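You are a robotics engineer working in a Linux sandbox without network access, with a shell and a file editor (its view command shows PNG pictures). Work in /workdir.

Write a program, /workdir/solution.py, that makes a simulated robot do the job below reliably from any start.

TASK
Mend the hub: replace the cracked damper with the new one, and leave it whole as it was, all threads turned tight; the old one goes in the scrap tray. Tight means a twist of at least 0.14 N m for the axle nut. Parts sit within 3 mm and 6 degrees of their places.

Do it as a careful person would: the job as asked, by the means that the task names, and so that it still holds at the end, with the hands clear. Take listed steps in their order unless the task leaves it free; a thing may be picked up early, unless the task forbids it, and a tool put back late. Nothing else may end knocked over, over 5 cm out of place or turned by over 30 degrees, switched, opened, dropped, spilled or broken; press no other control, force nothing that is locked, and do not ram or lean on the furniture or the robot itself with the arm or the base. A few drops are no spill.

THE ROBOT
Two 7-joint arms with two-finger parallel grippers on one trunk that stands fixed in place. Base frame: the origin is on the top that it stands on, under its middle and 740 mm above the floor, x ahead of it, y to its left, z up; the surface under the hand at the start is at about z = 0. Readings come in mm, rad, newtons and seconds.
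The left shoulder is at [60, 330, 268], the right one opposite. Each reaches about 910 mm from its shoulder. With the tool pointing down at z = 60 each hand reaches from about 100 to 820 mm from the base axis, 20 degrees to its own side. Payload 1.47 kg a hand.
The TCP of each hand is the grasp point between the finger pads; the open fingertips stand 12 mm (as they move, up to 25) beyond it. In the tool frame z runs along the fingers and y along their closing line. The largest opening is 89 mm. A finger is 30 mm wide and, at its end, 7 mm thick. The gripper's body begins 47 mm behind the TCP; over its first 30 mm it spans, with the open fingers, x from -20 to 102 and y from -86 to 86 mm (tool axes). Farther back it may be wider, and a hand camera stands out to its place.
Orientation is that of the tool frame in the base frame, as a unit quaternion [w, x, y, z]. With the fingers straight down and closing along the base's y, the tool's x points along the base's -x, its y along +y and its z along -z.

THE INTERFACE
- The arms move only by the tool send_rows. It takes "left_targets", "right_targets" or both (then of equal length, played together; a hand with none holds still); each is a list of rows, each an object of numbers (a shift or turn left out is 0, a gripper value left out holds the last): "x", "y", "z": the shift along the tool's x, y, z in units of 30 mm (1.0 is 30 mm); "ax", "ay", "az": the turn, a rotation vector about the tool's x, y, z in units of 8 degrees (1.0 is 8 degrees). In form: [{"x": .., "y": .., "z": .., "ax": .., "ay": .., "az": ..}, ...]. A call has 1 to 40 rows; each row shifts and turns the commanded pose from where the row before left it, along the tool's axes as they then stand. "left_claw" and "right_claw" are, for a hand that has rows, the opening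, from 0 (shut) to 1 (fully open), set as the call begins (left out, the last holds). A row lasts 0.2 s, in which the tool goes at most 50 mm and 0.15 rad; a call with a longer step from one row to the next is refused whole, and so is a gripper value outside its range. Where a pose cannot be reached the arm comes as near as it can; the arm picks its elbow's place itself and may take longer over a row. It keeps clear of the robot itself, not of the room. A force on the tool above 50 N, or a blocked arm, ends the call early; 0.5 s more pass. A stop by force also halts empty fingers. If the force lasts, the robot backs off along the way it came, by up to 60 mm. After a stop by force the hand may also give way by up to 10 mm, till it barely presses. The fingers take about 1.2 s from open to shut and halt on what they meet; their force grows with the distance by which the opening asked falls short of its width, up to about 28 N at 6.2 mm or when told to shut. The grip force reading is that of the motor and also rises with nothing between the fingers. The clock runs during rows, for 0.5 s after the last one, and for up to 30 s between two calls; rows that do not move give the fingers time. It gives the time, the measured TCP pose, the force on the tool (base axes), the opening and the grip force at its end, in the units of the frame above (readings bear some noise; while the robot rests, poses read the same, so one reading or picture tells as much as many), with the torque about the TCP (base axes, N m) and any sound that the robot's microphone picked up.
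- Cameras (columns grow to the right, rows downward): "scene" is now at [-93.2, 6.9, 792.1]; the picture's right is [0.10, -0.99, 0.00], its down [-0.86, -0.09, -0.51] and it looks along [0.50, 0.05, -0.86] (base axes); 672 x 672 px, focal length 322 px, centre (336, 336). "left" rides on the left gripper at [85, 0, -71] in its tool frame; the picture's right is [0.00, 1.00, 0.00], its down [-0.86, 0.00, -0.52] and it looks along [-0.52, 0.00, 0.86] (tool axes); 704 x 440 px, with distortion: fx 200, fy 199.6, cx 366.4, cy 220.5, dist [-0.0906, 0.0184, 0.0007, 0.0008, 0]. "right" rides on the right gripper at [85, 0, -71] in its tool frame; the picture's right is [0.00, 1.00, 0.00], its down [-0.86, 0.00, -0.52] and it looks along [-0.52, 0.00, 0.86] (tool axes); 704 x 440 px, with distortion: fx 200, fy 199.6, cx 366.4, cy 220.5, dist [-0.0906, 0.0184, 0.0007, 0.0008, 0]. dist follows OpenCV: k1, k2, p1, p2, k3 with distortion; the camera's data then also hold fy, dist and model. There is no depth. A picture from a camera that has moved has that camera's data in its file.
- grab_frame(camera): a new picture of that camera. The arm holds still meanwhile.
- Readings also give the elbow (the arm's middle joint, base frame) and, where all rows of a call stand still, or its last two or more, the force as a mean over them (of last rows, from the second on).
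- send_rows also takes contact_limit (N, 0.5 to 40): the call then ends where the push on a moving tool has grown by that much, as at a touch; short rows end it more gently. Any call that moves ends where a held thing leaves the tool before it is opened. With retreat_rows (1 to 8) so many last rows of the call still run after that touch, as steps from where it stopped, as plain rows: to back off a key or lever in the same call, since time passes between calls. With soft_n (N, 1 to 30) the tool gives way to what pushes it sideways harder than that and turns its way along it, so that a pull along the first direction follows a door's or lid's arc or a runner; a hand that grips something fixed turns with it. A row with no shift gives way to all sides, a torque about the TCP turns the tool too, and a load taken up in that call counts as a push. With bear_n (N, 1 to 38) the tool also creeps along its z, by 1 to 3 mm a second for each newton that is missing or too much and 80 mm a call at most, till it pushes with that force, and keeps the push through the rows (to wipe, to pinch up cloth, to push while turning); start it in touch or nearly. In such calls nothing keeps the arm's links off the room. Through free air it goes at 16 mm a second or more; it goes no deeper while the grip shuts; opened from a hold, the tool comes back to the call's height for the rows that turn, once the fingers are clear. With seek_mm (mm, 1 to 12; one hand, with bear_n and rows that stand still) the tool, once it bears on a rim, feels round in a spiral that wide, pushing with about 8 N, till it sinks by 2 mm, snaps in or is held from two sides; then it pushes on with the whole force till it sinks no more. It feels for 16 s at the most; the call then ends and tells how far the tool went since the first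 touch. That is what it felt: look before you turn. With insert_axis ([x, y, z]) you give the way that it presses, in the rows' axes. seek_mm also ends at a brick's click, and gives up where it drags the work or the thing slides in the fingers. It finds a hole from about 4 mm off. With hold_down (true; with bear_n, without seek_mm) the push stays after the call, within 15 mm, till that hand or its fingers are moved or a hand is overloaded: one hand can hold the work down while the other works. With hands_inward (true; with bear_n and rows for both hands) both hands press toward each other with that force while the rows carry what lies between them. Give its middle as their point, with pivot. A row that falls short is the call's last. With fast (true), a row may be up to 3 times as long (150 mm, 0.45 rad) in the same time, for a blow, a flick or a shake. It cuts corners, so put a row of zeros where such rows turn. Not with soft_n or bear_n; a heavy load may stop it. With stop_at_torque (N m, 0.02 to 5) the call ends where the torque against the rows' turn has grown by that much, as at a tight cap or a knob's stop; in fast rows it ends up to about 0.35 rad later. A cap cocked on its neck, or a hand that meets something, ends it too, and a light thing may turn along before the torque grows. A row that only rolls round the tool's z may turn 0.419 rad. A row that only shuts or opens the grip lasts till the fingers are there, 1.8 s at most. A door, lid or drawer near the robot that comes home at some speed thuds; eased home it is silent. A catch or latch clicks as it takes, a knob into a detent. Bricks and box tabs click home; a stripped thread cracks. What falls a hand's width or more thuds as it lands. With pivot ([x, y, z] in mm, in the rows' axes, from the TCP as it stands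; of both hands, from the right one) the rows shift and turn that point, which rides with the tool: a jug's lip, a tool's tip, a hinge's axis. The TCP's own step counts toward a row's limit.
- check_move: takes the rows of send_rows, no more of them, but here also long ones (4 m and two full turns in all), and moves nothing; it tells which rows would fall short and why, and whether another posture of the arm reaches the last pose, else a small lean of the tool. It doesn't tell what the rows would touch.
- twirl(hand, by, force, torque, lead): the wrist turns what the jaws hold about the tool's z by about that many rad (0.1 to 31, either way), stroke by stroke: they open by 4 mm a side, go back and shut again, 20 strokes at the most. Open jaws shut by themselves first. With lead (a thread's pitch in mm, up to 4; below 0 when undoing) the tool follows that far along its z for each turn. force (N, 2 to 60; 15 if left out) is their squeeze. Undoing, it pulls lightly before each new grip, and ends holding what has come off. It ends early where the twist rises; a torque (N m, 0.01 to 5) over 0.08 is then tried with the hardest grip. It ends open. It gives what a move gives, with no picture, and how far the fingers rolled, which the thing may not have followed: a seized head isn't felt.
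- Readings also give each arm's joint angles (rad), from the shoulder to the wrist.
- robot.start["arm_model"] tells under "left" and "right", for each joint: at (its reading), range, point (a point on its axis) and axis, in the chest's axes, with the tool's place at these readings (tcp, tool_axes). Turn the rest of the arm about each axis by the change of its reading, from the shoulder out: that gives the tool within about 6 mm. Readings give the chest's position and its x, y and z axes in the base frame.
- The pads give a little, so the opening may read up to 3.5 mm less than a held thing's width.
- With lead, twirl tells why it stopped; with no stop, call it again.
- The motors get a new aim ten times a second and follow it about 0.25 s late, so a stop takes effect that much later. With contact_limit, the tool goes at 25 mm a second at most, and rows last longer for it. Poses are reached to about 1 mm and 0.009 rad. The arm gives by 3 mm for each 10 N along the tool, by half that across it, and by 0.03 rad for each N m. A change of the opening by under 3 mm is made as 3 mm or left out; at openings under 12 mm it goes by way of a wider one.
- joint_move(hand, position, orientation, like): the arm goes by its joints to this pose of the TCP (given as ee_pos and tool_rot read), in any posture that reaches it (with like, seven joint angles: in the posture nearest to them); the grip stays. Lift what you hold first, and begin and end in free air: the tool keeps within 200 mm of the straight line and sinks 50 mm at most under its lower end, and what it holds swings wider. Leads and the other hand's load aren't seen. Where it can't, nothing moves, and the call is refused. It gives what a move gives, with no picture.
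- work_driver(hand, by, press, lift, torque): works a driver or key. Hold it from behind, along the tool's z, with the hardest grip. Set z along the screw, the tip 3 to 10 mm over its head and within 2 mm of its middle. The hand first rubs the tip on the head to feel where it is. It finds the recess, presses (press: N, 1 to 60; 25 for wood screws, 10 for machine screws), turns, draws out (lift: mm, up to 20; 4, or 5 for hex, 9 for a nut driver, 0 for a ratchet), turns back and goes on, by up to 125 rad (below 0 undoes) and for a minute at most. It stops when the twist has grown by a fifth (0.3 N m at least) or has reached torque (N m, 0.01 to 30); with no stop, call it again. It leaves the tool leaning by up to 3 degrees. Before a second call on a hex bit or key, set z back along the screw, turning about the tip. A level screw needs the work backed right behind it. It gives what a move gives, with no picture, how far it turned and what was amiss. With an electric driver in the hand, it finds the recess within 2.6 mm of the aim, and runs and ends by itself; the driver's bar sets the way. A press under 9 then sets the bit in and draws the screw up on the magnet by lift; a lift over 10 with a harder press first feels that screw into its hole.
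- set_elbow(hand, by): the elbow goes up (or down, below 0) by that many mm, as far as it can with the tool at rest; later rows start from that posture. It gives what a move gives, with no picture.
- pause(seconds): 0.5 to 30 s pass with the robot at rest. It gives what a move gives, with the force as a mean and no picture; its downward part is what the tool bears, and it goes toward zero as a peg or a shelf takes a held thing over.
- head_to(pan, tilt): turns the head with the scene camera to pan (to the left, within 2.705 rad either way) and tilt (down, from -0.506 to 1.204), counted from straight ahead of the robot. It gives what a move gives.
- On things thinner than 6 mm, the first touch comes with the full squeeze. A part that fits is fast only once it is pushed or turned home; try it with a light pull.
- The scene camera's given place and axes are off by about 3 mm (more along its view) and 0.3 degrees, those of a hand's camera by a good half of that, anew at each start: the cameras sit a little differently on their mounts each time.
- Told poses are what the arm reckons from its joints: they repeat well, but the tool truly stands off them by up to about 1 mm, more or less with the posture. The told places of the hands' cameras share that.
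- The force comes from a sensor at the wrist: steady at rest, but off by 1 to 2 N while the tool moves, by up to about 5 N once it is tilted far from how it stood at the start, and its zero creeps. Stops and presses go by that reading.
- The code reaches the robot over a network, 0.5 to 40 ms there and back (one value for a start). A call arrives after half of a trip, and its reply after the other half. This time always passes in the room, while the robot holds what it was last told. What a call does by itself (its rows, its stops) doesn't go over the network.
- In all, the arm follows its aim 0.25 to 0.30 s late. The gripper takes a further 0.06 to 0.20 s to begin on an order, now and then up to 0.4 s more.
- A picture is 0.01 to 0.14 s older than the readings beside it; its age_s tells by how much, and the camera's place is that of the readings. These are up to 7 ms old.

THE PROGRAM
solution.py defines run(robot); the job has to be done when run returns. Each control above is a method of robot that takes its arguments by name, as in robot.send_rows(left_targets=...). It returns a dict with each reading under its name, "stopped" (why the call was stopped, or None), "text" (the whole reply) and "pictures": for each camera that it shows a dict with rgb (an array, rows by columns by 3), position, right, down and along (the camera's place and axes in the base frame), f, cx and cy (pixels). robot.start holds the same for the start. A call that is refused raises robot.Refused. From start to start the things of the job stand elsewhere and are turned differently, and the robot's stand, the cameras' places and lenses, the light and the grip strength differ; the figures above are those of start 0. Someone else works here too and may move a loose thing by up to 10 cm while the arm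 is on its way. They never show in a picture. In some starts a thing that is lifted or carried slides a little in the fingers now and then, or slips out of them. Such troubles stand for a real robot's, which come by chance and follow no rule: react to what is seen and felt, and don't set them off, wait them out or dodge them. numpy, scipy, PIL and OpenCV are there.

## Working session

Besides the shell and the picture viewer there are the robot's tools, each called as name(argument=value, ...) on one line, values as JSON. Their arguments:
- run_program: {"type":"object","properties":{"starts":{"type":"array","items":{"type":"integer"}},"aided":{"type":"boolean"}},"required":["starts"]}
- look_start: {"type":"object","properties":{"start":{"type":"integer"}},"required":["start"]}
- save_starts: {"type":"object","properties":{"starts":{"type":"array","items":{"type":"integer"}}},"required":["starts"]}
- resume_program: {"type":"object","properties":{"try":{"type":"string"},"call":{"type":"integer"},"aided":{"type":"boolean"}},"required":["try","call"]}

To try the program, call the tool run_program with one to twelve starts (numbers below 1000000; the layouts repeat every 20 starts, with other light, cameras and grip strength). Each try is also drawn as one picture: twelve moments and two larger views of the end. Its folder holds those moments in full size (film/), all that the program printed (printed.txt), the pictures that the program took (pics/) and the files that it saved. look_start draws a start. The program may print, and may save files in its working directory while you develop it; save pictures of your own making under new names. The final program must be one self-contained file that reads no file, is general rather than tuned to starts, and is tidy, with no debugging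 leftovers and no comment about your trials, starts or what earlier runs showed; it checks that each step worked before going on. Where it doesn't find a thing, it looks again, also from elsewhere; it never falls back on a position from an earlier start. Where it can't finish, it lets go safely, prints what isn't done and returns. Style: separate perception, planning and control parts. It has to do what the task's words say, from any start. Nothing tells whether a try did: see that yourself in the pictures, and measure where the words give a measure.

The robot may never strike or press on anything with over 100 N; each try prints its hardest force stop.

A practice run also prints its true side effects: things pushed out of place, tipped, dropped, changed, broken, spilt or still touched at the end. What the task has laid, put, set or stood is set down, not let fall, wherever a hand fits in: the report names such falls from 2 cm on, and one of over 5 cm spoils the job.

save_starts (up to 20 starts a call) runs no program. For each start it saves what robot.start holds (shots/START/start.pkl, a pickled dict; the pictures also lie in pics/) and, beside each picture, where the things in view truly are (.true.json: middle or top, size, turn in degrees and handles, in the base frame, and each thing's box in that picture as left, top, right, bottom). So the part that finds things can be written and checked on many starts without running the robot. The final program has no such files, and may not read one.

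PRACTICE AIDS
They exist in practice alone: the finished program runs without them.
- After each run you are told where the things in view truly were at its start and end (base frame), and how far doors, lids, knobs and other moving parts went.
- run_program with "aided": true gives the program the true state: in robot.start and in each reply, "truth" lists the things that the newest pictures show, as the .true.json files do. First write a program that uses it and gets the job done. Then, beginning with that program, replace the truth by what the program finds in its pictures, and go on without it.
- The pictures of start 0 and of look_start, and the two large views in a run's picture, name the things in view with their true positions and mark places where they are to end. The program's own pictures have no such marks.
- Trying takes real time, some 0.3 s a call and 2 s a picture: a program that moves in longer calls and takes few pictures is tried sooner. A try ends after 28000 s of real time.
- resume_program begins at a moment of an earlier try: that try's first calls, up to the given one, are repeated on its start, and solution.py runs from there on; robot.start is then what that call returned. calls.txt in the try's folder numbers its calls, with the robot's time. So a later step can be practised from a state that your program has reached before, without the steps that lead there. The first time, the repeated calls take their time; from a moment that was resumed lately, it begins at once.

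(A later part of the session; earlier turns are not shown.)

```bash
cd /workdir; sed -n "234,425p" runs/040_start63/log.txt | grep -v "saved state\|\] look \|\] hub " | cut -c1-215 | head -120
```

```text
[551] PRINT Mishap: the washer slipped out of the fingers.
[554]    . send_ r 10  (310.4,-459.0,330.6 h0.2 t0.2) F [0.6, 0.7, 0.2] Tz -0.01 w 34.7 J 0.5 -0.9 -0.6 2.3 -0.5 1.6 0.1 ez 483  
[555]    . set_e l 0 {'by': 200} (310.2,460.6,329.4 h-0.2 t0.0) F [-0.2, 0.1, 0.0] Tz -0.01 w 88.7 J 0.0 -0.7 -0.3 2.3 -0.2 1.5 -0.2 ez 521 STOP out of reach ['left : row 1']
[559]    . send_ l 14 {'left_claw': 1.0} (234.0,-120.7,224.7 h-90.3 t0.2) F [-0.2, 0.2, 0.0] Tz 0.0 w 88.7 J 0.7 0.1 0.5 2.0 -0.0 1.1 -0.3 ez 558  
[559] ===== take off the washer
[563]    . send_ l 14  (309.5,459.1,328.7 h0.1 t0.0) F [-0.2, 0.1, 0.1] Tz -0.01 w 88.7 J -0.0 -0.7 -0.3 2.3 -0.2 1.5 -0.2 ez 521  
[565]    . set_e r 0 {'by': 200} (310.6,-459.5,329.9 h0.0 t0.0) F [0.3, 0.5, 0.3] Tz 0.01 w 34.7 J -0.3 -0.7 -0.1 2.3 -0.1 1.5 -0.4 ez 528 STOP out of reach ['right : row 1']
[566]    . send_ r 4 {'right_claw': 1.0} (284.4,-361.5,225.2 h-0.1 t0.2) F [0.2, 0.3, 0.6] Tz 0.01 w 88.7 J -0.2 -0.9 0.1 2.8 0.1 1.3 -0.2 ez 488  
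[566] suspects washer 5 ['(261.5,-354.5,12.9 h-0.0 t3.2)'] TRUE 262,-354,12/13 h-105 t0 2s
[571]    . send_ r 10 {'right_claw': 1.0} (261.2,-353.5,64.1 h-60.0 t0.4) F [-0.1, 0.5, 0.0] Tz 0.01 w 88.7 J -0.4 -0.7 0.4 3.1 0.4 0.7 0.7 ez 518  
[576]    . send_ r 22 {'right_claw': 1.0} (260.9,-353.5,63.2 h60.3 t0.2) F [0.2, 0.5, 0.2] Tz 0.01 w 88.7 J -0.0 -0.7 -0.2 3.2 -0.2 0.7 -1.1 ez 523  
[580]    . send_ r 16 {'right_claw': 1.0} (261.6,-353.6,63.1 h149.7 t0.1) F [-0.1, 0.4, -0.1] Tz 0.0 w 88.7 J 0.2 -0.8 -0.5 3.1 -0.5 0.8 -2.4 ez 511  
[580] locate washer lead [ 262. -355.   14.] None  TRUE 201,-321,12/13 h-98 t0 1s
[588]    . send_ r 24 {'right_claw': 1.0} (233.3,-313.9,226.7 h-0.2 t0.5) F [0.0, 0.4, -0.3] Tz 0.0 w 88.7 J -0.3 -1.2 0.3 2.8 0.3 1.5 -0.2 ez 410  
[588] suspects washer 3 ['(201.9,-321.5,17.3 h22.3 t33.6)'] TRUE 201,-321,12/13 h-98 t0 2s
[591]    . send_ r 4 {'right_claw': 1.0} (202.4,-320.9,154.1 h-0.1 t0.2) F [0.0, 0.5, 0.1] Tz 0.0 w 88.7 J -0.3 -1.5 0.3 3.1 0.3 1.5 -0.2 ez 347  
[594]    . send_ r 23 {'right_claw': 1.0} (202.4,-320.7,212.9 h76.4 t0.3) F [0.1, 0.5, -0.1] Tz -0.01 w 88.7 J 0.2 -1.4 -0.1 2.9 -0.1 1.6 -1.2 ez 382 STOP out of reach ["right : row 14 (row 14: the arm would meet th
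[602]    . send_ r 30 {'right_claw': 1.0} (202.1,-320.3,263.0 h-147.5 t0.3) F [0.1, 0.5, 0.0] Tz 0.01 w 88.7 J -0.6 -1.4 0.3 2.7 0.3 1.8 2.1 ez 367  
[602] locate washer lead [ 203. -321.   18.] (200.7,-320.9,13.5 h0.3 t0.0) mid [ 200.7 -320.9   14.7] up [-0. -0.  1.] tilt 0 m 0.90 TRUE 201,-321,12/13 h-98 t0 1s
[602] plan (200.7,-320.9,13.5 h0.3 t0.0) None
[602] plan (200.7,-320.9,13.5 h0.3 t0.0) None
[605]    . send_ r 29 {'right_claw': 0.0} (207.5,-329.3,258.8 h-91.1 t11.2) F [0.1, 0.8, 0.3] Tz -0.02 w 0.0 J -0.2 -1.5 0.1 2.9 0.1 1.6 1.4 ez 330 STOP out of reach ["right : row 8 (row 8: the arm would meet the ro
[605] PRINT Mishap: the right hand did not get to its goal: out of reach.
[608]    . send_ r 12  (310.1,-459.3,329.6 h0.0 t0.2) F [-0.2, 0.6, -0.4] Tz 0.0 w 0.0 J 0.3 -0.8 -0.5 2.3 -0.4 1.6 -0.0 ez 499  
[613]    . send_ l 14 {'left_claw': 1.0} (234.4,-120.4,225.1 h-89.8 t0.4) F [-0.1, 0.2, -0.1] Tz -0.01 w 88.7 J 0.7 0.1 0.5 2.0 -0.0 1.1 -0.3 ez 558  
[613] ===== take off the washer
[613] plan (200.7,-320.9,13.5 h0.3 t0.0) None
[613] plan (200.7,-320.9,13.5 h0.3 t0.0) None
[617]    . send_ l 14  (309.3,459.4,330.5 h-0.2 t0.3) F [-0.2, 0.0, 0.1] Tz -0.01 w 88.7 J -0.0 -0.7 -0.3 2.3 -0.2 1.5 -0.3 ez 521  
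[623]    . send_ r 23 {'right_claw': 0.0} (230.4,-337.1,76.7 h-119.9 t34.9) F [-0.2, 0.5, -0.5] Tz 0.04 w 0.0 J -0.2 -0.2 -0.1 2.8 0.2 1.2 1.7 ez 565  
[623]    . send_ r 1  (212.8,-327.4,48.1 h-119.9 t34.9) F [-0.2, 0.9, -0.8] Tz 0.06 w 0.0 J -0.2 -0.2 -0.0 2.9 0.2 1.1 1.7 ez 566  
[625]    . send_ r 5 {'contact_limit': 3} (209.0,-324.6,37.3 h-119.9 t34.9) F [-0.3, 0.7, 0.5] Tz 0.05 w 0.0 J -0.2 -0.1 -0.0 2.9 0.2 1.0 1.7 ez 566 STOP stopped in row 5 (right hand): the force on the tool changed 
[628]    . send_ r 12 {'bear_n': 4} (233.6,-339.2,33.8 h-119.7 t37.4) F [-16.5, 14.5, 23.2] Tz -0.01 w 0.0 J -0.2 -0.0 -0.1 2.7 0.2 1.0 1.7 ez 561  
[628] PRINT Mishap: the right hand did not get to its goal: it fell short.
[634]    . send_ r 24  (309.2,-459.4,330.8 h-0.2 t2.3) F [0.1, 0.5, 0.2] Tz 0.0 w 0.0 J 0.3 -0.9 -0.5 2.3 -0.4 1.6 -0.0 ez 494  
[638]    . send_ l 14 {'left_claw': 1.0} (232.9,-119.7,224.8 h-90.0 t0.3) F [-0.2, 0.3, 0.1] Tz -0.01 w 88.7 J 0.6 0.1 0.6 2.0 -0.0 1.1 -0.3 ez 558  
[638] ===== take off the washer
[642]    . send_ l 14  (309.5,459.4,330.1 h-0.2 t0.1) F [-0.1, 0.1, 0.1] Tz -0.01 w 88.7 J -0.1 -0.7 -0.3 2.3 -0.2 1.5 -0.3 ez 522  
[644]    . send_ r 6 {'right_claw': 1.0} (233.2,-321.5,221.3 h-0.5 t2.3) F [0.1, 0.6, 0.5] Tz 0.0 w 88.7 J 0.3 -1.2 -0.2 2.9 -0.2 1.5 0.3 ez 411  
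[644] suspects washer 1 ['(128.4,-377.0,24.2 h173.9 t56.1)'] TRUE 201,-321,12/13 h-99 t0 2s
[648]    . send_ r 2 {'right_claw': 1.0} (235.4,-314.9,222.4 h0.1 t1.1) F [-0.1, 0.4, 0.2] Tz 0.01 w 88.7 J 0.3 -1.2 -0.2 2.9 -0.2 1.5 0.3 ez 420  
[648] suspects washer 2 ['(392.5,-250.7,13.1 h0.0 t2.5)'] TRUE 201,-321,12/13 h-99 t0 2s
[653]    . send_ r 10 {'right_claw': 1.0} (396.5,-252.9,62.9 h29.8 t1.0) F [0.1, 0.0, 0.0] Tz 0.01 w 88.7 J 0.6 -0.1 -0.4 2.7 -0.1 0.5 -0.2 ez 564  
[657]    . send_ r 18 {'right_claw': 1.0} (394.9,-251.4,62.8 h-60.3 t0.8) F [0.0, 0.3, 0.2] Tz 0.01 w 88.7 J 0.4 -0.1 -0.2 2.7 -0.1 0.5 1.3 ez 565  
[664]    . send_ r 30 {'right_claw': 1.0} (394.6,-251.7,63.0 h120.1 t0.4) F [0.0, 0.3, 0.0] Tz 0.0 w 88.7 J 0.9 -0.1 -0.7 2.7 -0.2 0.5 -1.7 ez 564  
[664] locate washer lead [ 392. -251.   14.] None  TRUE 201,-321,12/13 h-99 t0 1s
[671]    . send_ r 26 {'right_claw': 1.0} (217.9,-541.5,224.6 h-60.0 t0.4) F [0.1, 0.3, 0.2] Tz 0.0 w 88.7 J -0.4 -0.8 -0.4 2.7 -0.3 1.3 0.4 ez 502  
[671] suspects washer 3 ['(199.4,-319.8,12.4 h-0.0 t1.7)'] TRUE 201,-321,12/13 h-99 t0 2s
[676]    . send_ r 14 {'right_claw': 1.0} (201.0,-319.7,141.6 h30.1 t0.2) F [0.3, 0.5, 0.4] Tz 0.0 w 88.7 J 0.2 -1.5 -0.2 3.1 -0.2 1.5 -0.3 ez 350  
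[679]    . send_ r 10 {'right_claw': 1.0} (200.4,-319.4,191.5 h-30.1 t0.5) F [0.1, 0.3, 0.2] Tz 0.0 w 88.7 J -0.0 -1.4 0.1 3.0 0.1 1.6 0.5 ez 367  
[682]    . send_ r 10 {'right_claw': 1.0} (200.8,-319.3,141.3 h29.9 t0.2) F [0.1, 0.3, 0.2] Tz 0.01 w 88.7 J 0.2 -1.5 -0.2 3.1 -0.2 1.5 -0.3 ez 352  
[682] locate washer lead [ 199. -320.   14.] (200.5,-321.1,13.5 h-0.1 t0.0) mid [ 200.5 -321.1   14.7] up [-0.  0.  1.] tilt 0 m 0.94 TRUE 201,-321,12/13 h-99 t0 1s
[682] plan (200.5,-321.1,13.5 h-0.1 t0.0) None
[682] plan (200.5,-321.1,13.5 h-0.1 t0.0) None
[691]    . send_ r 33 {'right_claw': 0.0} (217.9,-349.8,76.4 h-149.8 t35.3) F [-0.4, 0.9, -0.1] Tz 0.0 w 0.0 J -0.9 -0.4 0.4 2.9 0.4 1.2 1.8 ez 560  
[691]    . send_ r 1  (208.5,-333.1,47.4 h-149.6 t35.0) F [-0.8, 0.8, -0.3] Tz -0.02 w 0.0 J -0.8 -0.3 0.4 3.0 0.5 1.1 1.8 ez 562  
[693]    . send_ r 5 {'contact_limit': 3} (205.6,-328.1,37.0 h-150.2 t35.0) F [-0.4, 0.9, 0.4] Tz 0.01 w 0.0 J -0.8 -0.3 0.4 3.0 0.5 1.0 1.8 ez 563 STOP stopped in row 5 (right hand): the force on the tool changed b
[696]    . send_ r 12 {'bear_n': 4} (220.2,-355.9,34.1 h-150.2 t37.2) F [-7.6, 19.9, 22.7] Tz -0.03 w 0.0 J -0.9 -0.1 0.4 2.9 0.4 1.0 1.8 ez 565  
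[696] PRINT Mishap: the right hand did not get to its goal: it fell short.
[702]    . send_ r 27  (309.3,-457.1,331.7 h0.2 t2.6) F [0.3, 0.5, 0.2] Tz 0.0 w 0.0 J -0.2 -0.7 -0.2 2.4 -0.2 1.5 -0.3 ez 520  
[706]    . send_ l 14 {'left_claw': 1.0} (233.1,-119.4,224.5 h-89.8 t0.3) F [0.1, 0.1, 0.0] Tz -0.01 w 88.7 J 0.6 0.1 0.6 2.0 -0.0 1.1 -0.3 ez 558  
[706] ===== take off the washer
[710]    . send_ l 14  (310.2,461.6,329.8 h0.0 t0.3) F [0.1, 0.4, 0.2] Tz 0.0 w 88.7 J -0.1 -0.7 -0.3 2.3 -0.2 1.5 -0.3 ez 524  
[712]    . send_ r 6 {'right_claw': 1.0} (231.9,-321.0,220.1 h-0.2 t2.3) F [0.2, 0.2, 0.2] Tz 0.01 w 88.7 J -0.0 -1.2 0.1 2.9 0.1 1.5 -0.0 ez 418  
[712] suspects washer 3 ['(199.1,-320.8,12.8 h0.1 t2.5)'] TRUE 200,-321,12/13 h-95 t0 2s
[716]    . send_ r 6 {'right_claw': 1.0} (200.9,-321.3,140.1 h30.0 t1.1) F [-0.4, 0.9, 0.0] Tz 0.02 w 88.7 J 0.1 -1.5 -0.0 3.2 -0.1 1.4 -0.4 ez 348  
[719]    . send_ r 10 {'right_claw': 1.0} (199.6,-320.6,191.3 h-30.1 t0.8) F [0.0, 0.3, 0.2] Tz 0.0 w 88.7 J -0.2 -1.4 0.2 3.0 0.2 1.6 0.4 ez 359  
[722]    . send_ r 10 {'right_claw': 1.0} (200.5,-321.0,141.5 h29.8 t0.5) F [0.1, 0.4, 0.4] Tz 0.01 w 88.7 J 0.1 -1.5 -0.0 3.2 -0.1 1.4 -0.4 ez 350  
[722] locate washer lead [ 199. -321.   14.] (199.7,-321.1,13.0 h-0.2 t0.0) mid [ 199.7 -321.1   14.2] up [-0.  0.  1.] tilt 0 m 0.94 TRUE 200,-321,12/13 h-95 t0 1s
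[722] plan (199.7,-321.1,13.0 h-0.2 t0.0) None
[722] plan (199.7,-321.1,13.0 h-0.2 t0.0) None
[728]    . send_ r 18 {'right_claw': 0.0} (200.7,-371.0,65.5 h0.0 t49.8) F [-0.2, 0.1, 0.3] Tz -0.02 w 0.0 J 0.2 -0.5 -1.4 2.9 0.0 1.1 -0.9 ez 530  
[728]    . send_ r 1  (200.7,-343.5,42.7 h0.0 t49.7) F [-0.6, 0.3, 0.0] Tz -0.08 w 0.0 J 0.4 -0.5 -1.5 3.0 0.0 1.0 -0.9 ez 531  
[730]    . send_ r 5 {'contact_limit': 3} (200.6,-338.0,35.3 h0.1 t49.5) F [-0.5, 0.2, 1.5] Tz -0.07 w 0.0 J 0.4 -0.5 -1.5 3.0 0.0 0.9 -0.9 ez 532 STOP stopped in row 5 (right hand): the force on the tool changed by
[733]    . send_ r 12 {'bear_n': 4} (199.2,-354.6,32.5 h0.6 t52.3) F [8.4, 27.0, 31.9] Tz -0.14 w 0.0 J 0.6 -0.4 -1.7 2.9 0.0 1.0 -1.0 ez 529  
[733] PRINT Mishap: the right hand did not get to its goal: it fell short.
[735]    . send_ r 8  (200.7,-354.5,372.3 h0.1 t49.6) F [-0.3, 0.4, 0.3] Tz -0.04 w 0.0 J -0.1 -1.0 -0.6 2.4 0.3 1.9 -0.3 ez 467  
[738]    . send_ r 9  (441.8,-49.7,380.9 h0.3 t49.7) F [-0.7, 0.0, 0.0] Tz -0.08 w 0.0 J 0.3 -0.3 0.0 2.1 0.9 1.2 -0.0 ez 564  
[738] PRINT Mishap: the right hand did not get to its goal: it fell short.
[741]    . send_ r 12  (308.7,-459.7,331.1 h-0.2 t0.5) F [-0.2, 0.2, 0.3] Tz 0.0 w 0.0 J -0.1 -0.7 -0.2 2.3 -0.1 1.5 -0.3 ez 524  
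[744]    . send_ l 14 {'left_claw': 1.0} (233.4,-119.7,224.7 h-89.9 t0.2) F [-0.1, 0.3, 0.1] Tz -0.01 w 88.7 J 0.6 0.1 0.6 2.0 -0.0 1.1 -0.3 ez 558  
[744] ===== take off the washer
[748]    . send_ l 14  (310.1,459.4,330.2 h-0.1 t0.2) F [0.0, 0.2, -0.2] Tz -0.01 w 88.7 J -0.1 -0.7 -0.3 2.3 -0.2 1.5 -0.3 ez 523  
[750]    . send_ r 6 {'right_claw': 1.0} (229.4,-320.1,224.5 h-0.2 t0.5) F [0.0, 0.2, 0.5] Tz 0.01 w 88.4 J -0.0 -1.2 0.1 2.9 0.1 1.5 -0.0 ez 422  
[750] suspects washer 1 ['(199.7,-320.1,12.7 h0.2 t2.3)'] TRUE 201,-320,12/13 h-99 t0 2s
[754]    . send_ r 2 {'right_claw': 1.0} (200.0,-319.0,192.7 h-0.2 t0.4) F [0.5, 0.5, 0.6] Tz 0.01 w 88.4 J -0.0 -1.4 0.1 3.0 0.1 1.6 -0.0 ez 368  
[756]    . send_ r 6 {'right_claw': 1.0} (199.9,-319.2,142.5 h30.1 t0.3) F [-0.1, 0.3, 0.4] Tz 0.01 w 88.4 J 0.1 -1.5 -0.1 3.1 -0.1 1.4 -0.4 ez 354  
[758]    . send_ r 10 {'right_claw': 1.0} (199.7,-319.0,192.0 h-30.1 t0.2) F [0.2, 0.2, 0.2] Tz 0.02 w 88.4 J -0.2 -1.4 0.2 3.0 0.2 1.6 0.4 ez 363  
[758] locate washer lead [ 200. -320.   14.] (200.4,-320.2,14.1 h-0.1 t0.0) mid [ 200.4 -320.2   15.4] up [-0.  0.  1.] tilt 0 m 0.95 TRUE 201,-320,12/13 h-99 t0 2s
[758] plan (200.4,-320.2,14.1 h-0.1 t0.0) None
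[758] plan (200.4,-320.2,14.1 h-0.1 t0.0) None
[766]    . send_ r 25 {'right_claw': 0.0} (243.1,-343.4,65.9 h60.1 t50.2) F [-0.2, 0.6, -0.6] Tz 0.04 w 0.0 J 0.6 0.2 -0.9 2.5 0.3 1.4 -1.6 ez 547  
[767]    . send_ r 1  (219.5,-330.4,43.5 h60.1 t50.1) F [-0.2, 0.2, -0.7] Tz 0.01 w 0.0 J 0.6 0.2 -0.9 2.6 0.3 1.3 -1.6 ez 546  
[768]    . send_ r 5 {'contact_limit': 3} (213.7,-327.0,34.9 h60.3 t50.0) F [0.0, 0.3, 1.0] Tz 0.04 w 0.0 J 0.7 0.3 -0.9 2.6 0.4 1.3 -1.7 ez 543 STOP stopped in row 5 (right hand): the force on the tool changed by a
[772]    . send_ r 12 {'bear_n': 4} (226.0,-334.3,32.6 h60.1 t54.1) F [0.1, 0.6, 1.3] Tz -0.03 w 0.0 J 0.6 0.4 -0.8 2.5 0.4 1.4 -1.7 ez 525 STOP stopped in row 12 (right hand): the force on the tool passed its limit
[772] PRINT Mishap: the right hand did not get to its goal: stopped in row 12 (right hand): the force on the tool passed its limit at 50 N (the readings are from after the stop); the commanded pose is now the measur
[776]    . send_ r 18  (307.8,-457.7,330.3 h-0.1 t0.5) F [-0.1, 0.3, 0.5] Tz 0.0 w 0.0 J 0.0 -0.8 -0.3 2.3 -0.2 1.5 -0.2 ez 515  
[780]    . send_ l 14 {'left_claw': 1.0} (231.7,-120.9,223.1 h-90.3 t0.2) F [-0.1, 0.5, -0.1] Tz -0.01 w 88.7 J 0.6 0.1 0.6 2.0 -0.0 1.1 -0.3 ez 558  
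[780] ===== take off the washer
[783]    . send_ l 14  (310.0,460.0,330.1 h-0.1 t0.2) F [-0.4, 0.2, -0.1] Tz -0.01 w 88.7 J -0.1 -0.7 -0.3 2.3 -0.2 1.5 -0.3 ez 523  
[785]    . send_ r 6 {'right_claw': 1.0} (229.1,-318.9,224.3 h-0.2 t0.7) F [0.2, 0.1, 0.4] Tz 0.01 w 88.7 J 0.1 -1.2 -0.0 2.9 -0.0 1.5 0.1 ez 421  
[785] suspects washer 3 ['(199.1,-319.3,13.0 h0.1 t2.4)'] TRUE 200,-320,12/13 h-100 t0 2s
[789]    . send_ r 6 {'right_claw': 1.0} (198.2,-317.8,142.0 h30.1 t0.4) F [0.0, 0.3, 0.3] Tz 0.0 w 88.7 J 0.2 -1.5 -0.2 3.2 -0.2 1.5 -0.3 ez 343  
[792]    . send_ r 10 {'right_claw': 1.0} (198.2,-317.7,192.6 h-30.3 t0.2) F [0.0, 0.3, 0.3] Tz 0.01 w 88.7 J -0.0 -1.4 0.1 3.0 0.1 1.6 0.5 ez 364  
[794]    . send_ r 10 {'right_claw': 1.0} (198.6,-317.7,142.4 h30.3 t0.0) F [-0.1, 0.3, 0.5] Tz 0.01 w 88.7 J 0.2 -1.5 -0.2 3.1 -0.2 1.5 -0.3 ez 347  
[794] locate washer lead [ 199. -319.   14.] (199.6,-319.5,13.4 h-0.0 t0.0) mid [ 199.6 -319.5   14.7] up [-0.  0.  1.] tilt 0 m 0.94 TRUE 200,-320,12/13 h-100 t0 1s
[794] plan (199.6,-319.5,13.4 h-0.0 t0.0) None
[794] plan (199.6,-319.5,13.4 h-0.0 t0.0) None
[800]    . send_ r 15 {'right_claw': 0.0} (198.5,-352.2,77.1 h-0.1 t35.3) F [-0.7, 0.4, 0.4] Tz -0.05 w 0.0 J -0.0 -0.9 -1.1 3.1 -0.4 1.1 -0.5 ez 460  
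[800]    . send_ r 1  (199.2,-332.7,48.0 h0.0 t35.0) F [-0.7, 0.9, -0.3] Tz -0.05 w 0.0 J 0.0 -0.8 -1.2 3.2 -0.4 1.0 -0.5 ez 481  
[802]    . send_ r 5 {'contact_limit': 3} (199.2,-328.0,37.3 h0.0 t34.9) F [-0.6, 0.4, 2.0] Tz -0.04 w 0.0 J 0.1 -0.8 -1.3 3.2 -0.5 0.9 -0.4 ez 478 STOP stopped in row 5 (right hand): the force on the tool changed b
[805]    . send_ r 12 {'bear_n': 4} (199.0,-356.8,33.9 h0.2 t36.8) F [3.5, 21.6, 24.6] Tz -0.12 w 0.0 J 0.2 -0.8 -1.4 3.1 -0.5 0.9 -0.5 ez 488  
[805] PRINT Mishap: the right hand did not get to its goal: it fell short.
[808]    . send_ r 12  (311.2,-461.0,329.6 h0.1 t2.1) F [0.0, 0.1, 0.3] Tz 0.01 w 0.0 J 0.2 -0.8 -0.4 2.3 -0.3 1.5 -0.1 ez 511  
[813]    . send_ l 14 {'left_claw': 1.0} (234.0,-117.2,222.7 h-89.8 t0.5) F [-0.1, 0.3, -0.1] Tz -0.01 w 88.7 J 0.6 0.1 0.6 2.0 -0.0 1.1 -0.3 ez 558  
[813] ===== take off the washer
[817]    . send_ l 14  (310.6,460.3,329.2 h0.1 t0.2) F [0.1, 0.4, -0.1] Tz -0.01 w 88.7 J -0.1 -0.7 -0.3 2.3 -0.2 1.5 -0.3 ez 524  
[819]    . send_ r 6 {'right_claw': 1.0} (229.9,-322.6,220.5 h-0.1 t1.7) F [0.0, 0.1, 0.5] Tz 0.01 w 88.4 J 0.2 -1.2 -0.1 2.9 -0.1 1.5 0.2 ez 421  
[819] suspects washer 2 ['(200.2,-319.4,17.0 h22.6 t32.7)'] TRUE 200,-319,12/13 h-100 t0 2s
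[823]    . send_ r 4 {'right_claw': 1.0} (201.2,-322.3,150.3 h-0.1 t0.9) F [0.2, 0.2, 0.5] Tz 0.01 w 88.4 J 0.2 -1.4 -0.1 3.1 -0.1 1.5 0.2 ez 357  
```

```bash
cd /workdir; grep -H "{'bear_n': 4}" runs/*/log.txt | cut -c1-200; cat dev/debug.py | head -150; cat dev/drop.py
```

```text
runs/035_start44/log.txt:[788]    . send_ r 12 {'bear_n': 4} (319.5,-373.0,36.4 h-60.1 t20.8) F [-9.3, -6.6, 11.3] Tz -0.03 w 0.0 J -0.8 -0.1 0.8 2.7 -0.2 0.8 1.2 ez 563  
runs/035_start44/log.txt:[804]    . send_ r 12 {'bear_n': 4} (319.7,-371.8,36.4 h-60.3 t20.6) F [-8.1, -6.4, 10.4] Tz -0.04 w 0.0 J -0.9 -0.1 0.9 2.7 -0.2 0.8 1.2 ez 563  
runs/035_start44/log.txt:[819]    . send_ r 12 {'bear_n': 4} (320.5,-371.2,36.2 h-60.0 t20.7) F [-7.7, -6.4, 10.5] Tz -0.01 w 0.0 J -0.9 -0.1 0.9 2.7 -0.2 0.8 1.2 ez 562  
runs/035_start44/log.txt:[836]    . send_ r 12 {'bear_n': 4} (318.4,-372.6,36.5 h-60.2 t20.8) F [-10.5, -6.2, 12.5] Tz -0.02 w 0.0 J -0.9 -0.1 0.9 2.7 -0.2 0.8 1.2 ez 563  
runs/040_start62/log.txt:[1028]    . send_ r 12 {'bear_n': 4} (286.8,-39.0,49.9 h60.2 t20.2) F [0.4, -0.2, 0.0] Tz 0.01 w 0.0 J -0.5 -0.9 1.7 2.6 0.9 0.7 -0.6 ez 449  
runs/040_start63/log.txt:[628]    . send_ r 12 {'bear_n': 4} (233.6,-339.2,33.8 h-119.7 t37.4) F [-16.5, 14.5, 23.2] Tz -0.01 w 0.0 J -0.2 -0.0 -0.1 2.7 0.2 1.0 1.7 ez 561  
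runs/040_start63/log.txt:[696]    . send_ r 12 {'bear_n': 4} (220.2,-355.9,34.1 h-150.2 t37.2) F [-7.6, 19.9, 22.7] Tz -0.03 w 0.0 J -0.9 -0.1 0.4 2.9 0.4 1.0 1.8 ez 565  
runs/040_start63/log.txt:[733]    . send_ r 12 {'bear_n': 4} (199.2,-354.6,32.5 h0.6 t52.3) F [8.4, 27.0, 31.9] Tz -0.14 w 0.0 J 0.6 -0.4 -1.7 2.9 0.0 1.0 -1.0 ez 529  
runs/040_start63/log.txt:[772]    . send_ r 12 {'bear_n': 4} (226.0,-334.3,32.6 h60.1 t54.1) F [0.1, 0.6, 1.3] Tz -0.03 w 0.0 J 0.6 0.4 -0.8 2.5 0.4 1.4 -1.7 ez 525 STOP stopped in row 12 (right hand)
runs/040_start63/log.txt:[805]    . send_ r 12 {'bear_n': 4} (199.0,-356.8,33.9 h0.2 t36.8) F [3.5, 21.6, 24.6] Tz -0.12 w 0.0 J 0.2 -0.8 -1.4 3.1 -0.5 0.9 -0.5 ez 488  
runs/040_start63/log.txt:[844]    . send_ r 12 {'bear_n': 4} (237.6,-340.2,36.3 h-120.1 t20.9) F [-6.0, 4.6, 11.3] Tz -0.05 w 0.0 J -0.7 -0.4 0.6 3.0 0.4 0.9 1.6 ez 558  


# ---------------- development logging (not part of the final file)
import pickle as _pickle, builtins as _b, time as _time, traceback as _tb
_LOG = open('log.txt', 'w'); _S = {'n': 0, 'link': None, 'truth': [], 'calls': 0}
_TN = {'axle nut': 'axle nut', 'washer': 'axle washer', 'collar': 'axle collar', 'sprocket carrier': 'sprocket carrier',
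       'new damper': 'damper', 'cracked damper': 'cracked damper', 'scrap tray': 'scrap tray'}
def _log(*a):
    c = _S['link'].readings['clock'] if _S['link'] else 0
    _b.print(f'[{c:.0f}]', *a, file=_LOG); _LOG.flush()
def print(*a):
    _b.print(*a); _log('PRINT', *a)
def _ps(p): return 'None' if p is None else f'({p[0,3]:.1f},{p[1,3]:.1f},{p[2,3]:.1f} h{heading(p):.1f} t{min(tilt(p),180-tilt(p)):.1f})'
def _truth(part, near):
    ts = [t for t in _S['truth'] if t['name'] == _TN.get(part.name) and 'centre' in t]
    if not ts: return ''
    t = min(ts, key=lambda t: np.linalg.norm(np.array(t['centre']) - near[:3, 3]))
    return f"TRUE {t['centre'][0]:.0f},{t['centre'][1]:.0f},{t['foot_top_z'][0]:.0f}/{t['centre'][2]:.0f} h{t['yaw']:.0f} t{t['tilt']}"
_call0 = Link.call
def _call(self, control, **a):
    _S['link'] = self; _S['calls'] += 1; r = _call0(self, control, **a); R = self.readings
    side = a.get('hand') or ('left' if 'left_targets' in a else 'right')
    extra = [l for l in R['text'].split('\n') if not l.startswith(('left_', 'right_', 'chest', 'head', 'clock', 'stopped in row', 'stops so far', 'left joints', 'right joints', 'truth'))]
    q = Rotation.from_quat(np.roll(R[side + '_tool_rot'], -1)).as_matrix(); p = shift(*R[side + '_ee_pos']); p[:3, :3] = q
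    _log('   .', control[:5], side[0], len(a.get(side + '_targets', [])), {k: v for k, v in a.items() if 'targets' not in k and k != 'hand'} or '', _ps(p), 'F', R[side + '_contact_force'], 'Tz', R[side + '_torque'][2],
         'w', R[side + '_gripper_width'], 'J', *[round(v, 1) for v in R[side + '_joint angles']], 'ez', round(R[side + '_elbow'][2]), ('STOP ' + r[:90]) if r else '', [e.replace('hand out of reach, approached as far as the arm can', '')[:100] for e in extra] or '')
    return r
Link.call = _call
def _look(self):
    r = self.link.robot.grab_frame(camera=self.side); pic = r['pictures'][self.side]; _S['n'] += 1; _S['calls'] += 1; _S['truth'] = r.get('truth', [])
    _pickle.dump(dict(picture=pic, bias=self.bias, mount=self.mount, cast=self.cast, width=self.width, tool=self.pose, truth=_S['truth'], side=self.side,
                      load=self.load and (self.load.part.name, self.load.pose)), open(f"v{_S['n']:03d}.pkl", 'wb'))
    _log('look', _S['n'], self.side, _ps(self.pose))
    return View(pic, self.bias, self.mount, [(hand_shape(self.width), self.pose)], self.cast)
Hand.look = _look
_find0 = find
def find(view, part, centre, half, screens=(), *a, **k):
    p = _find0(view, part, centre, half, screens, *a, **k)
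    if not (_S.get('quiet') and p is None): _log('find', part.name, 'near', _ps(centre), half, '->', _ps(p), '' if p is None else f'm {match(view, part.shape, p, screens):.2f} tint {tint(view, part.shape, p, screens).round(2)}', _truth(part, centre if p is None else p))
    return p
_conf0 = confirm
def confirm(view, part, seat, screens):
    p = _conf0(view, part, seat, screens)
    _log('confirm', part.name, 'near', _ps(seat), '->', _ps(p), f'm {match(view, part.shape, seat if p is None else p, screens):.2f} tint {tint(view, part.shape, seat if p is None else p, screens).round(2)}', _truth(part, seat))
    return p
_held0 = held_pose
def held_pose(view, part, tool, held, screens):
    p = _held0(view, part, tool, held, screens); q = None if p is None else tool @ p
    _log('held', part.name, 'exp', _ps(tool @ held), '->', _ps(q), '' if p is None else f'm {match(view, part.shape, q, screens):.2f}', _truth(part, tool @ held))
    return p
_hub0 = hub_pose
def hub_pose(view, hub, covered, screens):
    p = _hub0(view, hub, covered, screens)
    _log('hub', covered, _ps(p), '' if p is None else f'm {match(view, CARRIER.shape if covered else HUB, raised(p, 92 * covered), screens):.2f}',
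         [(t['centre'][:2], t['yaw']) for t in _S['truth'] if t['name'] == 'wheel hub' and 'centre' in t])
    return p
_cal0 = calibrate
def calibrate(views, carrier, screens):
    m, p = _cal0(views, carrier, screens)
    _log('calib', m[:3, 3].round(2), np.degrees(cv2.Rodrigues(m[:3, :3])[0].ravel()).round(2), _ps(p), [round(match(v, CARRIER.shape, p, screens), 2) for v in views], _truth(CARRIER, p))
    return m, p
_sus0 = suspects
def suspects(view, part, fields, screens):
    _S['quiet'] = True; t = _time.process_time(); r = _sus0(view, part, fields, screens); _S['quiet'] = False
    _pickle.dump(dict(part=part.name, fields=fields, view=_S['n'], bench=_bench(_S['job'].bench)), open(f"sus{_S['n']:03d}.pkl", 'wb'))
    _log('suspects', part.name, len(r), [_ps(p) for p in r[:1]], _truth(part, fields[0][0]), f'{_time.process_time() - t:.0f}s'); return r
_loc0 = locate
def locate(views, part, suspect, screens):
    t = _time.process_time(); p = _loc0(views, part, suspect, screens)
    _pickle.dump(dict(part=part.name, suspect=suspect, views=list(range(_S['n'] - len(views) + 1, _S['n'] + 1)), bench=_bench(_S['job'].bench), result=p), open(f"loc{_S['n']:03d}.pkl", 'wb'))
    _log('locate', part.name, 'lead', part.middle(suspect).round(), _ps(p), '' if p is None else f'mid {part.middle(p).round(1)} up {p[2, :3].round(2)} tilt {tilt(p):.0f} m {merit(views, part, p, screens):.2f}', _truth(part, suspect), f'{_time.process_time() - t:.0f}s'); return p
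def _bench(b):
    return dict(hub=b.hub, places={p.name: q for p, q in b.places.items()}, full=[i for i, p in enumerate(POCKETS) if any(p is q for q in b.full_pockets)])
_plan0 = plan_carry
def plan_carry(hands, grips, start, goals, obstacles):
    p = _plan0(hands, grips, start, goals, obstacles)
    _log('plan', _ps(start), None if p is None else (p.hand.side, _ps(start @ p.grip.tool), p.grip.width, round(p.cost, 2)))
    return p
_steps0 = Repair.steps
_PARTS = {p.name: p for p in (NUT, WASHER, COLLAR, CARRIER, NEW_DAMPER, OLD_DAMPER, TRAY, REST)}
def _save(job, k):
    b = job.bench
    if b is None: return
    ix = lambda q: [i for i, p in enumerate(POCKETS) if p is q][0]
    _pickle.dump(dict(step=k, board=b.board, hub=b.hub, places={p.name: q for p, q in b.places.items()}, missing={p.name: q for p, q in b.missing.items()},
                      fallen=[p.name for p in b.disturbed], full=[ix(q) for q in b.full_pockets], pocket=None if job.pocket is None else ix(job.pocket),
                      hands=[(h.bias, h.mount, h.aim, h.cast) for h in job.hands], model=job.hands[0].link.readings['arm_model']), open(f"state{_S['calls']:04d}.pkl", 'wb'))
    _log('saved state at call', _S['calls'], 'step', k)
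def _load(job, d):
    b = job.bench = Bench(d['board'], [h.shoulder for h in job.hands]); b.hub = d['hub']
    b.places = {_PARTS[n]: q for n, q in d['places'].items()}; b.missing = {_PARTS[n]: q for n, q in d['missing'].items()}
    b.disturbed = {_PARTS[n] for n in d['fallen']}; b.full_pockets = [POCKETS[i] for i in d['full']]; job.pocket = None if d['pocket'] is None else POCKETS[d['pocket']]
    for h, x in zip(job.hands, d['hands']): h.bias, h.mount, h.aim, h.cast = x
def _steps(self):
    _S['job'] = self; steps = _steps0(self); first = 0
    if _S.get('state'): _load(self, _S['state']); first = _S['state']['step']
    return [(n, (lambda n=n, f=f, k=k: (_S.update(step=k), _log('=====', n), _save(self, k), f()))) for k, (n, f) in enumerate(steps)][first:]
Repair.steps = _steps
_search0 = Worker.search
def _search(self, part):
    if part in self.bench.disturbed and not any(h.load for h in self.hands): _save(self, _S['step'])
    return _search0(self, part)
Worker.search = _search
_run0 = run
def run(robot):
    t = _time.time()
    if 'RESUME' in globals():
        _S['state'] = _pickle.load(open('/workdir/runs/%s/state%04d.pkl' % RESUME, 'rb')); _S['calls'] = RESUME[1]; robot.start['arm_model'] = _S['state']['model']
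    try: _run0(robot)
    except BaseException:
        _log(_tb.format_exc()); raise
    finally: _log('real seconds', round(_time.time() - t))


# ---------------- practice only: let parts fall on purpose, to exercise the recovery
import random as _random
_take0, _send0 = Worker.take, Hand.send
_DROP = {'left': None, 'done': {}}
_CHANCE = globals().get('CHANCE', {'axle nut': .55, 'washer': .5, 'collar': .55, 'sprocket carrier': .35, 'new damper': .8, 'cracked damper': .6})
def _take(self, part, plan):
    if 'rng' not in _DROP: _DROP['rng'] = _random.Random(repr(self.hands[0].mount))
    rng, key = _DROP['rng'], (_S['step'], part.name)
    _DROP['left'] = rng.randint(3, 24) if key not in _DROP['done'] and rng.random() < _CHANCE[part.name] else None
    _DROP['done'][key] = True
    return _take0(self, part, plan)
Worker.take = _take
def _send(self, rows, opening=None, **options):
    if self.load and _DROP['left'] is not None:
        if options: _DROP['left'] = None
        elif _DROP['left'] < len(rows):
            k, _DROP['left'] = _DROP['left'], None
            if k: _send0(self, rows[:k])
            load, self.load = self.load, None
            _log('FORCED DROP', load.part.name, _ps(self.pose @ load.pose))
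            _send0(self, rows[k:k + 2], load.grip.opening); self.aim = self.pose
            raise Slip(load.part, self.pose @ load.pose)
        else: _DROP['left'] -= len(rows)
    return _send0(self, rows, opening, **options)
Hand.send = _send
```

```bash
cd /workdir; n=$(grep -n "{'bear_n': 4}" runs/040_start62/log.txt | head -1 | cut -d: -f1); sed -n "$((n-9)),$((n+14))p" runs/040_start62/log.txt | cut -c1-200; echo; n=$(grep -n "{'bear_n': 4}" runs/035_start44/log.txt | head -1 | cut -d: -f1); sed -n "$((n-9)),$((n+12))p" runs/035_start44/log.txt | cut -c1-200; grep -n "saved state" runs/040_start63/log.txt | tail -22 | uniq -f1 | head -12; grep -n "PRINT\|FORCED" runs/040_start61/log.txt | cut -c1-150; ls runs/040_start61 | grep -v pkl
```

```text
[1012]    . send_ l 16 {'left_claw': 1.0} (314.4,-52.7,62.3 h-60.1 t0.4) F [-0.5, 0.2, -0.2] Tz 0.0 w 88.8 J -0.2 0.8 1.3 2.2 -0.9 1.0 0.6 ez 471  
[1012] look 112 left (314.4,-52.7,62.1 h-60.1 t0.4)
[1012] locate washer lead [316. -53.  14.] (323.6,-58.7,24.4 h-47.7 t82.6) mid [324.4 -59.6  24.5] up [-0.99  0.06  0.13] tilt 83 m 0.49 TRUE 325,-60,7/26 h-145 t90 2s
[1012] plan (323.6,-58.7,24.4 h-47.7 t82.6) None
[1012] plan (323.6,-58.7,24.4 h-47.7 t82.6) None
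[1018]    . send_ l 17  (311.9,460.0,329.4 h-0.1 t0.3) F [-0.2, 0.2, -0.2] Tz -0.01 w 88.8 J -2.0 1.3 2.4 2.2 -0.8 2.0 0.5 ez 379  
[1022]    . send_ r 17 {'right_claw': 0.0} (308.8,-52.9,106.4 h60.1 t20.2) F [0.2, -0.3, -0.1] Tz 0.02 w 0.0 J -0.4 -0.9 1.5 2.5 0.8 0.9 -0.6 ez 451  
[1023]    . send_ r 1  (319.7,-58.6,73.7 h60.1 t20.2) F [0.3, -0.2, 0.0] Tz 0.02 w 0.0 J -0.5 -0.9 1.6 2.6 0.8 0.7 -0.7 ez 455  
[1025]    . send_ r 5 {'contact_limit': 3} (322.4,-59.5,63.5 h60.2 t20.2) F [0.1, -0.3, 1.2] Tz 0.02 w 0.0 J -0.6 -0.9 1.7 2.6 0.8 0.7 -0.7 ez 456 STOP stopped in row 5 (right hand): the force on the 
[1028]    . send_ r 12 {'bear_n': 4} (286.8,-39.0,49.9 h60.2 t20.2) F [0.4, -0.2, 0.0] Tz 0.01 w 0.0 J -0.5 -0.9 1.7 2.6 0.9 0.7 -0.6 ez 449  
[1028] PRINT Mishap: the right hand did not get to its goal: it fell short.
[1030]    . send_ r 8  (287.6,-41.7,379.7 h60.2 t20.1) F [0.2, 0.0, -0.4] Tz 0.0 w 0.0 J -0.3 -0.9 0.9 2.0 0.4 1.5 -0.6 ez 480  
[1032]    . send_ r 4  (440.6,-51.4,398.0 h60.1 t19.9) F [0.2, 0.3, 0.0] Tz -0.01 w 0.0 J -0.8 -0.5 1.2 1.7 0.2 1.4 -0.6 ez 531  
[1034]    . joint r 0 {'position': [360.0, -329.9, 397.9], 'orientation': [0, 1, 0, 0], 'like': [0, -0.6, 0, 2.1, 0, 1.6, 0]} (359.8,-329.9,397.7 h0.1 t0.2) F [0.2, -0.3, 0.0] Tz -0.01 w 0.0 J -0.0 -0
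[1037]    . send_ r 12 {'right_claw': 1.0} (285.7,-291.1,225.1 h89.9 t0.2) F [0.2, -0.2, 0.1] Tz -0.01 w 88.8 J 0.4 -0.9 -0.2 2.7 -0.2 1.3 -1.2 ez 486  
[1037] look 113 right (285.5,-290.3,225.0 h89.9 t0.2)
[1037] hub True (284.5,-206.4,0.0 h0.8 t0.0) m 0.65 [([284.0, -205.0], -90.0)]
[1037] ===== refit the washer
[1037] saved state at call 349 step 10
[1037] saved state at call 349 step 10
[1039]    . send_ r 6 {'right_claw': 1.0} (340.2,-33.0,225.6 h59.9 t0.3) F [0.8, -0.5, 0.1] Tz -0.02 w 88.8 J 0.5 -0.2 0.3 2.3 0.1 1.1 -0.3 ez 565  
[1039] look 114 right (340.0,-32.2,225.5 h59.9 t0.3)
[1039] suspects washer 7 ['(211.4,4.4,24.2 h-175.6 t56.3)'] TRUE 313,-49,12/13 h-70 t0 2s
[1044]    . send_ r 10  (309.2,-460.8,330.3 h0.2 t0.1) F [0.4, -0.2, 0.0] Tz -0.02 w 88.8 J -0.0 -0.7 -0.3 2.3 -0.2 1.5 -0.2 ez 521  

40:[52] saved state at call 24 step 1
73:[265] saved state at call 47 step 1
120:[354] saved state at call 75 step 1
147:[409] saved state at call 95 step 1
186:[496] saved state at call 123 step 2
208:[514] saved state at call 135 step 2
241:[559] saved state at call 158 step 2
273:[613] saved state at call 179 step 2
287:[638] saved state at call 187 step 2
325:[706] saved state at call 213 step 2
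353:[744] saved state at call 231 step 2
378:[780] saved state at call 247 step 2
90:[281] FORCED DROP washer (273.1,-483.3,203.2 h-25.1 t0.1)
92:[282] PRINT Mishap: the washer slipped out of the fingers.
170:[361] FORCED DROP sprocket carrier (259.7,-300.1,198.5 h-0.0 t0.3)
172:[362] PRINT Mishap: the sprocket carrier slipped out of the fingers.
314:[766] PRINT Stopped: the sprocket carrier is not to be seen. Not done: take off the sprocket carrier; find the cracked damper; put the cracked dam
calls.txt
film
film.png
log.txt
pics
printed.txt
solution.pysed: invalid option -- '1'
Usage: sed [OPTION]... {script-only-if-no-other-script} [input-file]...

  -n, --quiet, --silent
                 suppress automatic printing of pattern space
      --debug
                 annotate program execution
  -e script, --expression=script
                 add the script to the commands to be executed
  -f script-file, --file=script-file
                 add the contents of script-file to the commands to be executed
  --follow-symlinks
                 follow symlinks when processing in place
  -i[SUFFIX], --in-place[=SUFFIX]
                 edit files in place (makes backup if SUFFIX supplied)
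  -l N, --line-length=N
                 specify the desired line-wrap length for the 'l' command
  --posix
                 disable all GNU extensions.
  -E, -r, --regexp-extended
                 use extended regular expressions in the script
                 (for portability use POSIX -E).
  -s, --separate
                 consider files as separate rather than as a single,
                 continuous long stream.
      --sandbox
                 operate in sandbox mode (disable e/r/w commands).
  -u, --unbuffered
                 load minimal amounts of data from the input files and flush
                 the output buffers more often
  -z, --null-data
                 separate lines by NUL characters
      --help     display this help and exit
      --version  output version information and exit

If no -e, --expression, -f, or --file option is given, then the first
non-option argument is taken as the sed script to interpret.  All
remaining arguments are names of input files; if no input files are
specified, then the standard input is read.

GNU sed home page: <https://www.gnu.org/software/sed/>.
General help using GNU software: <https://www.gnu.org/gethelp/>.
```

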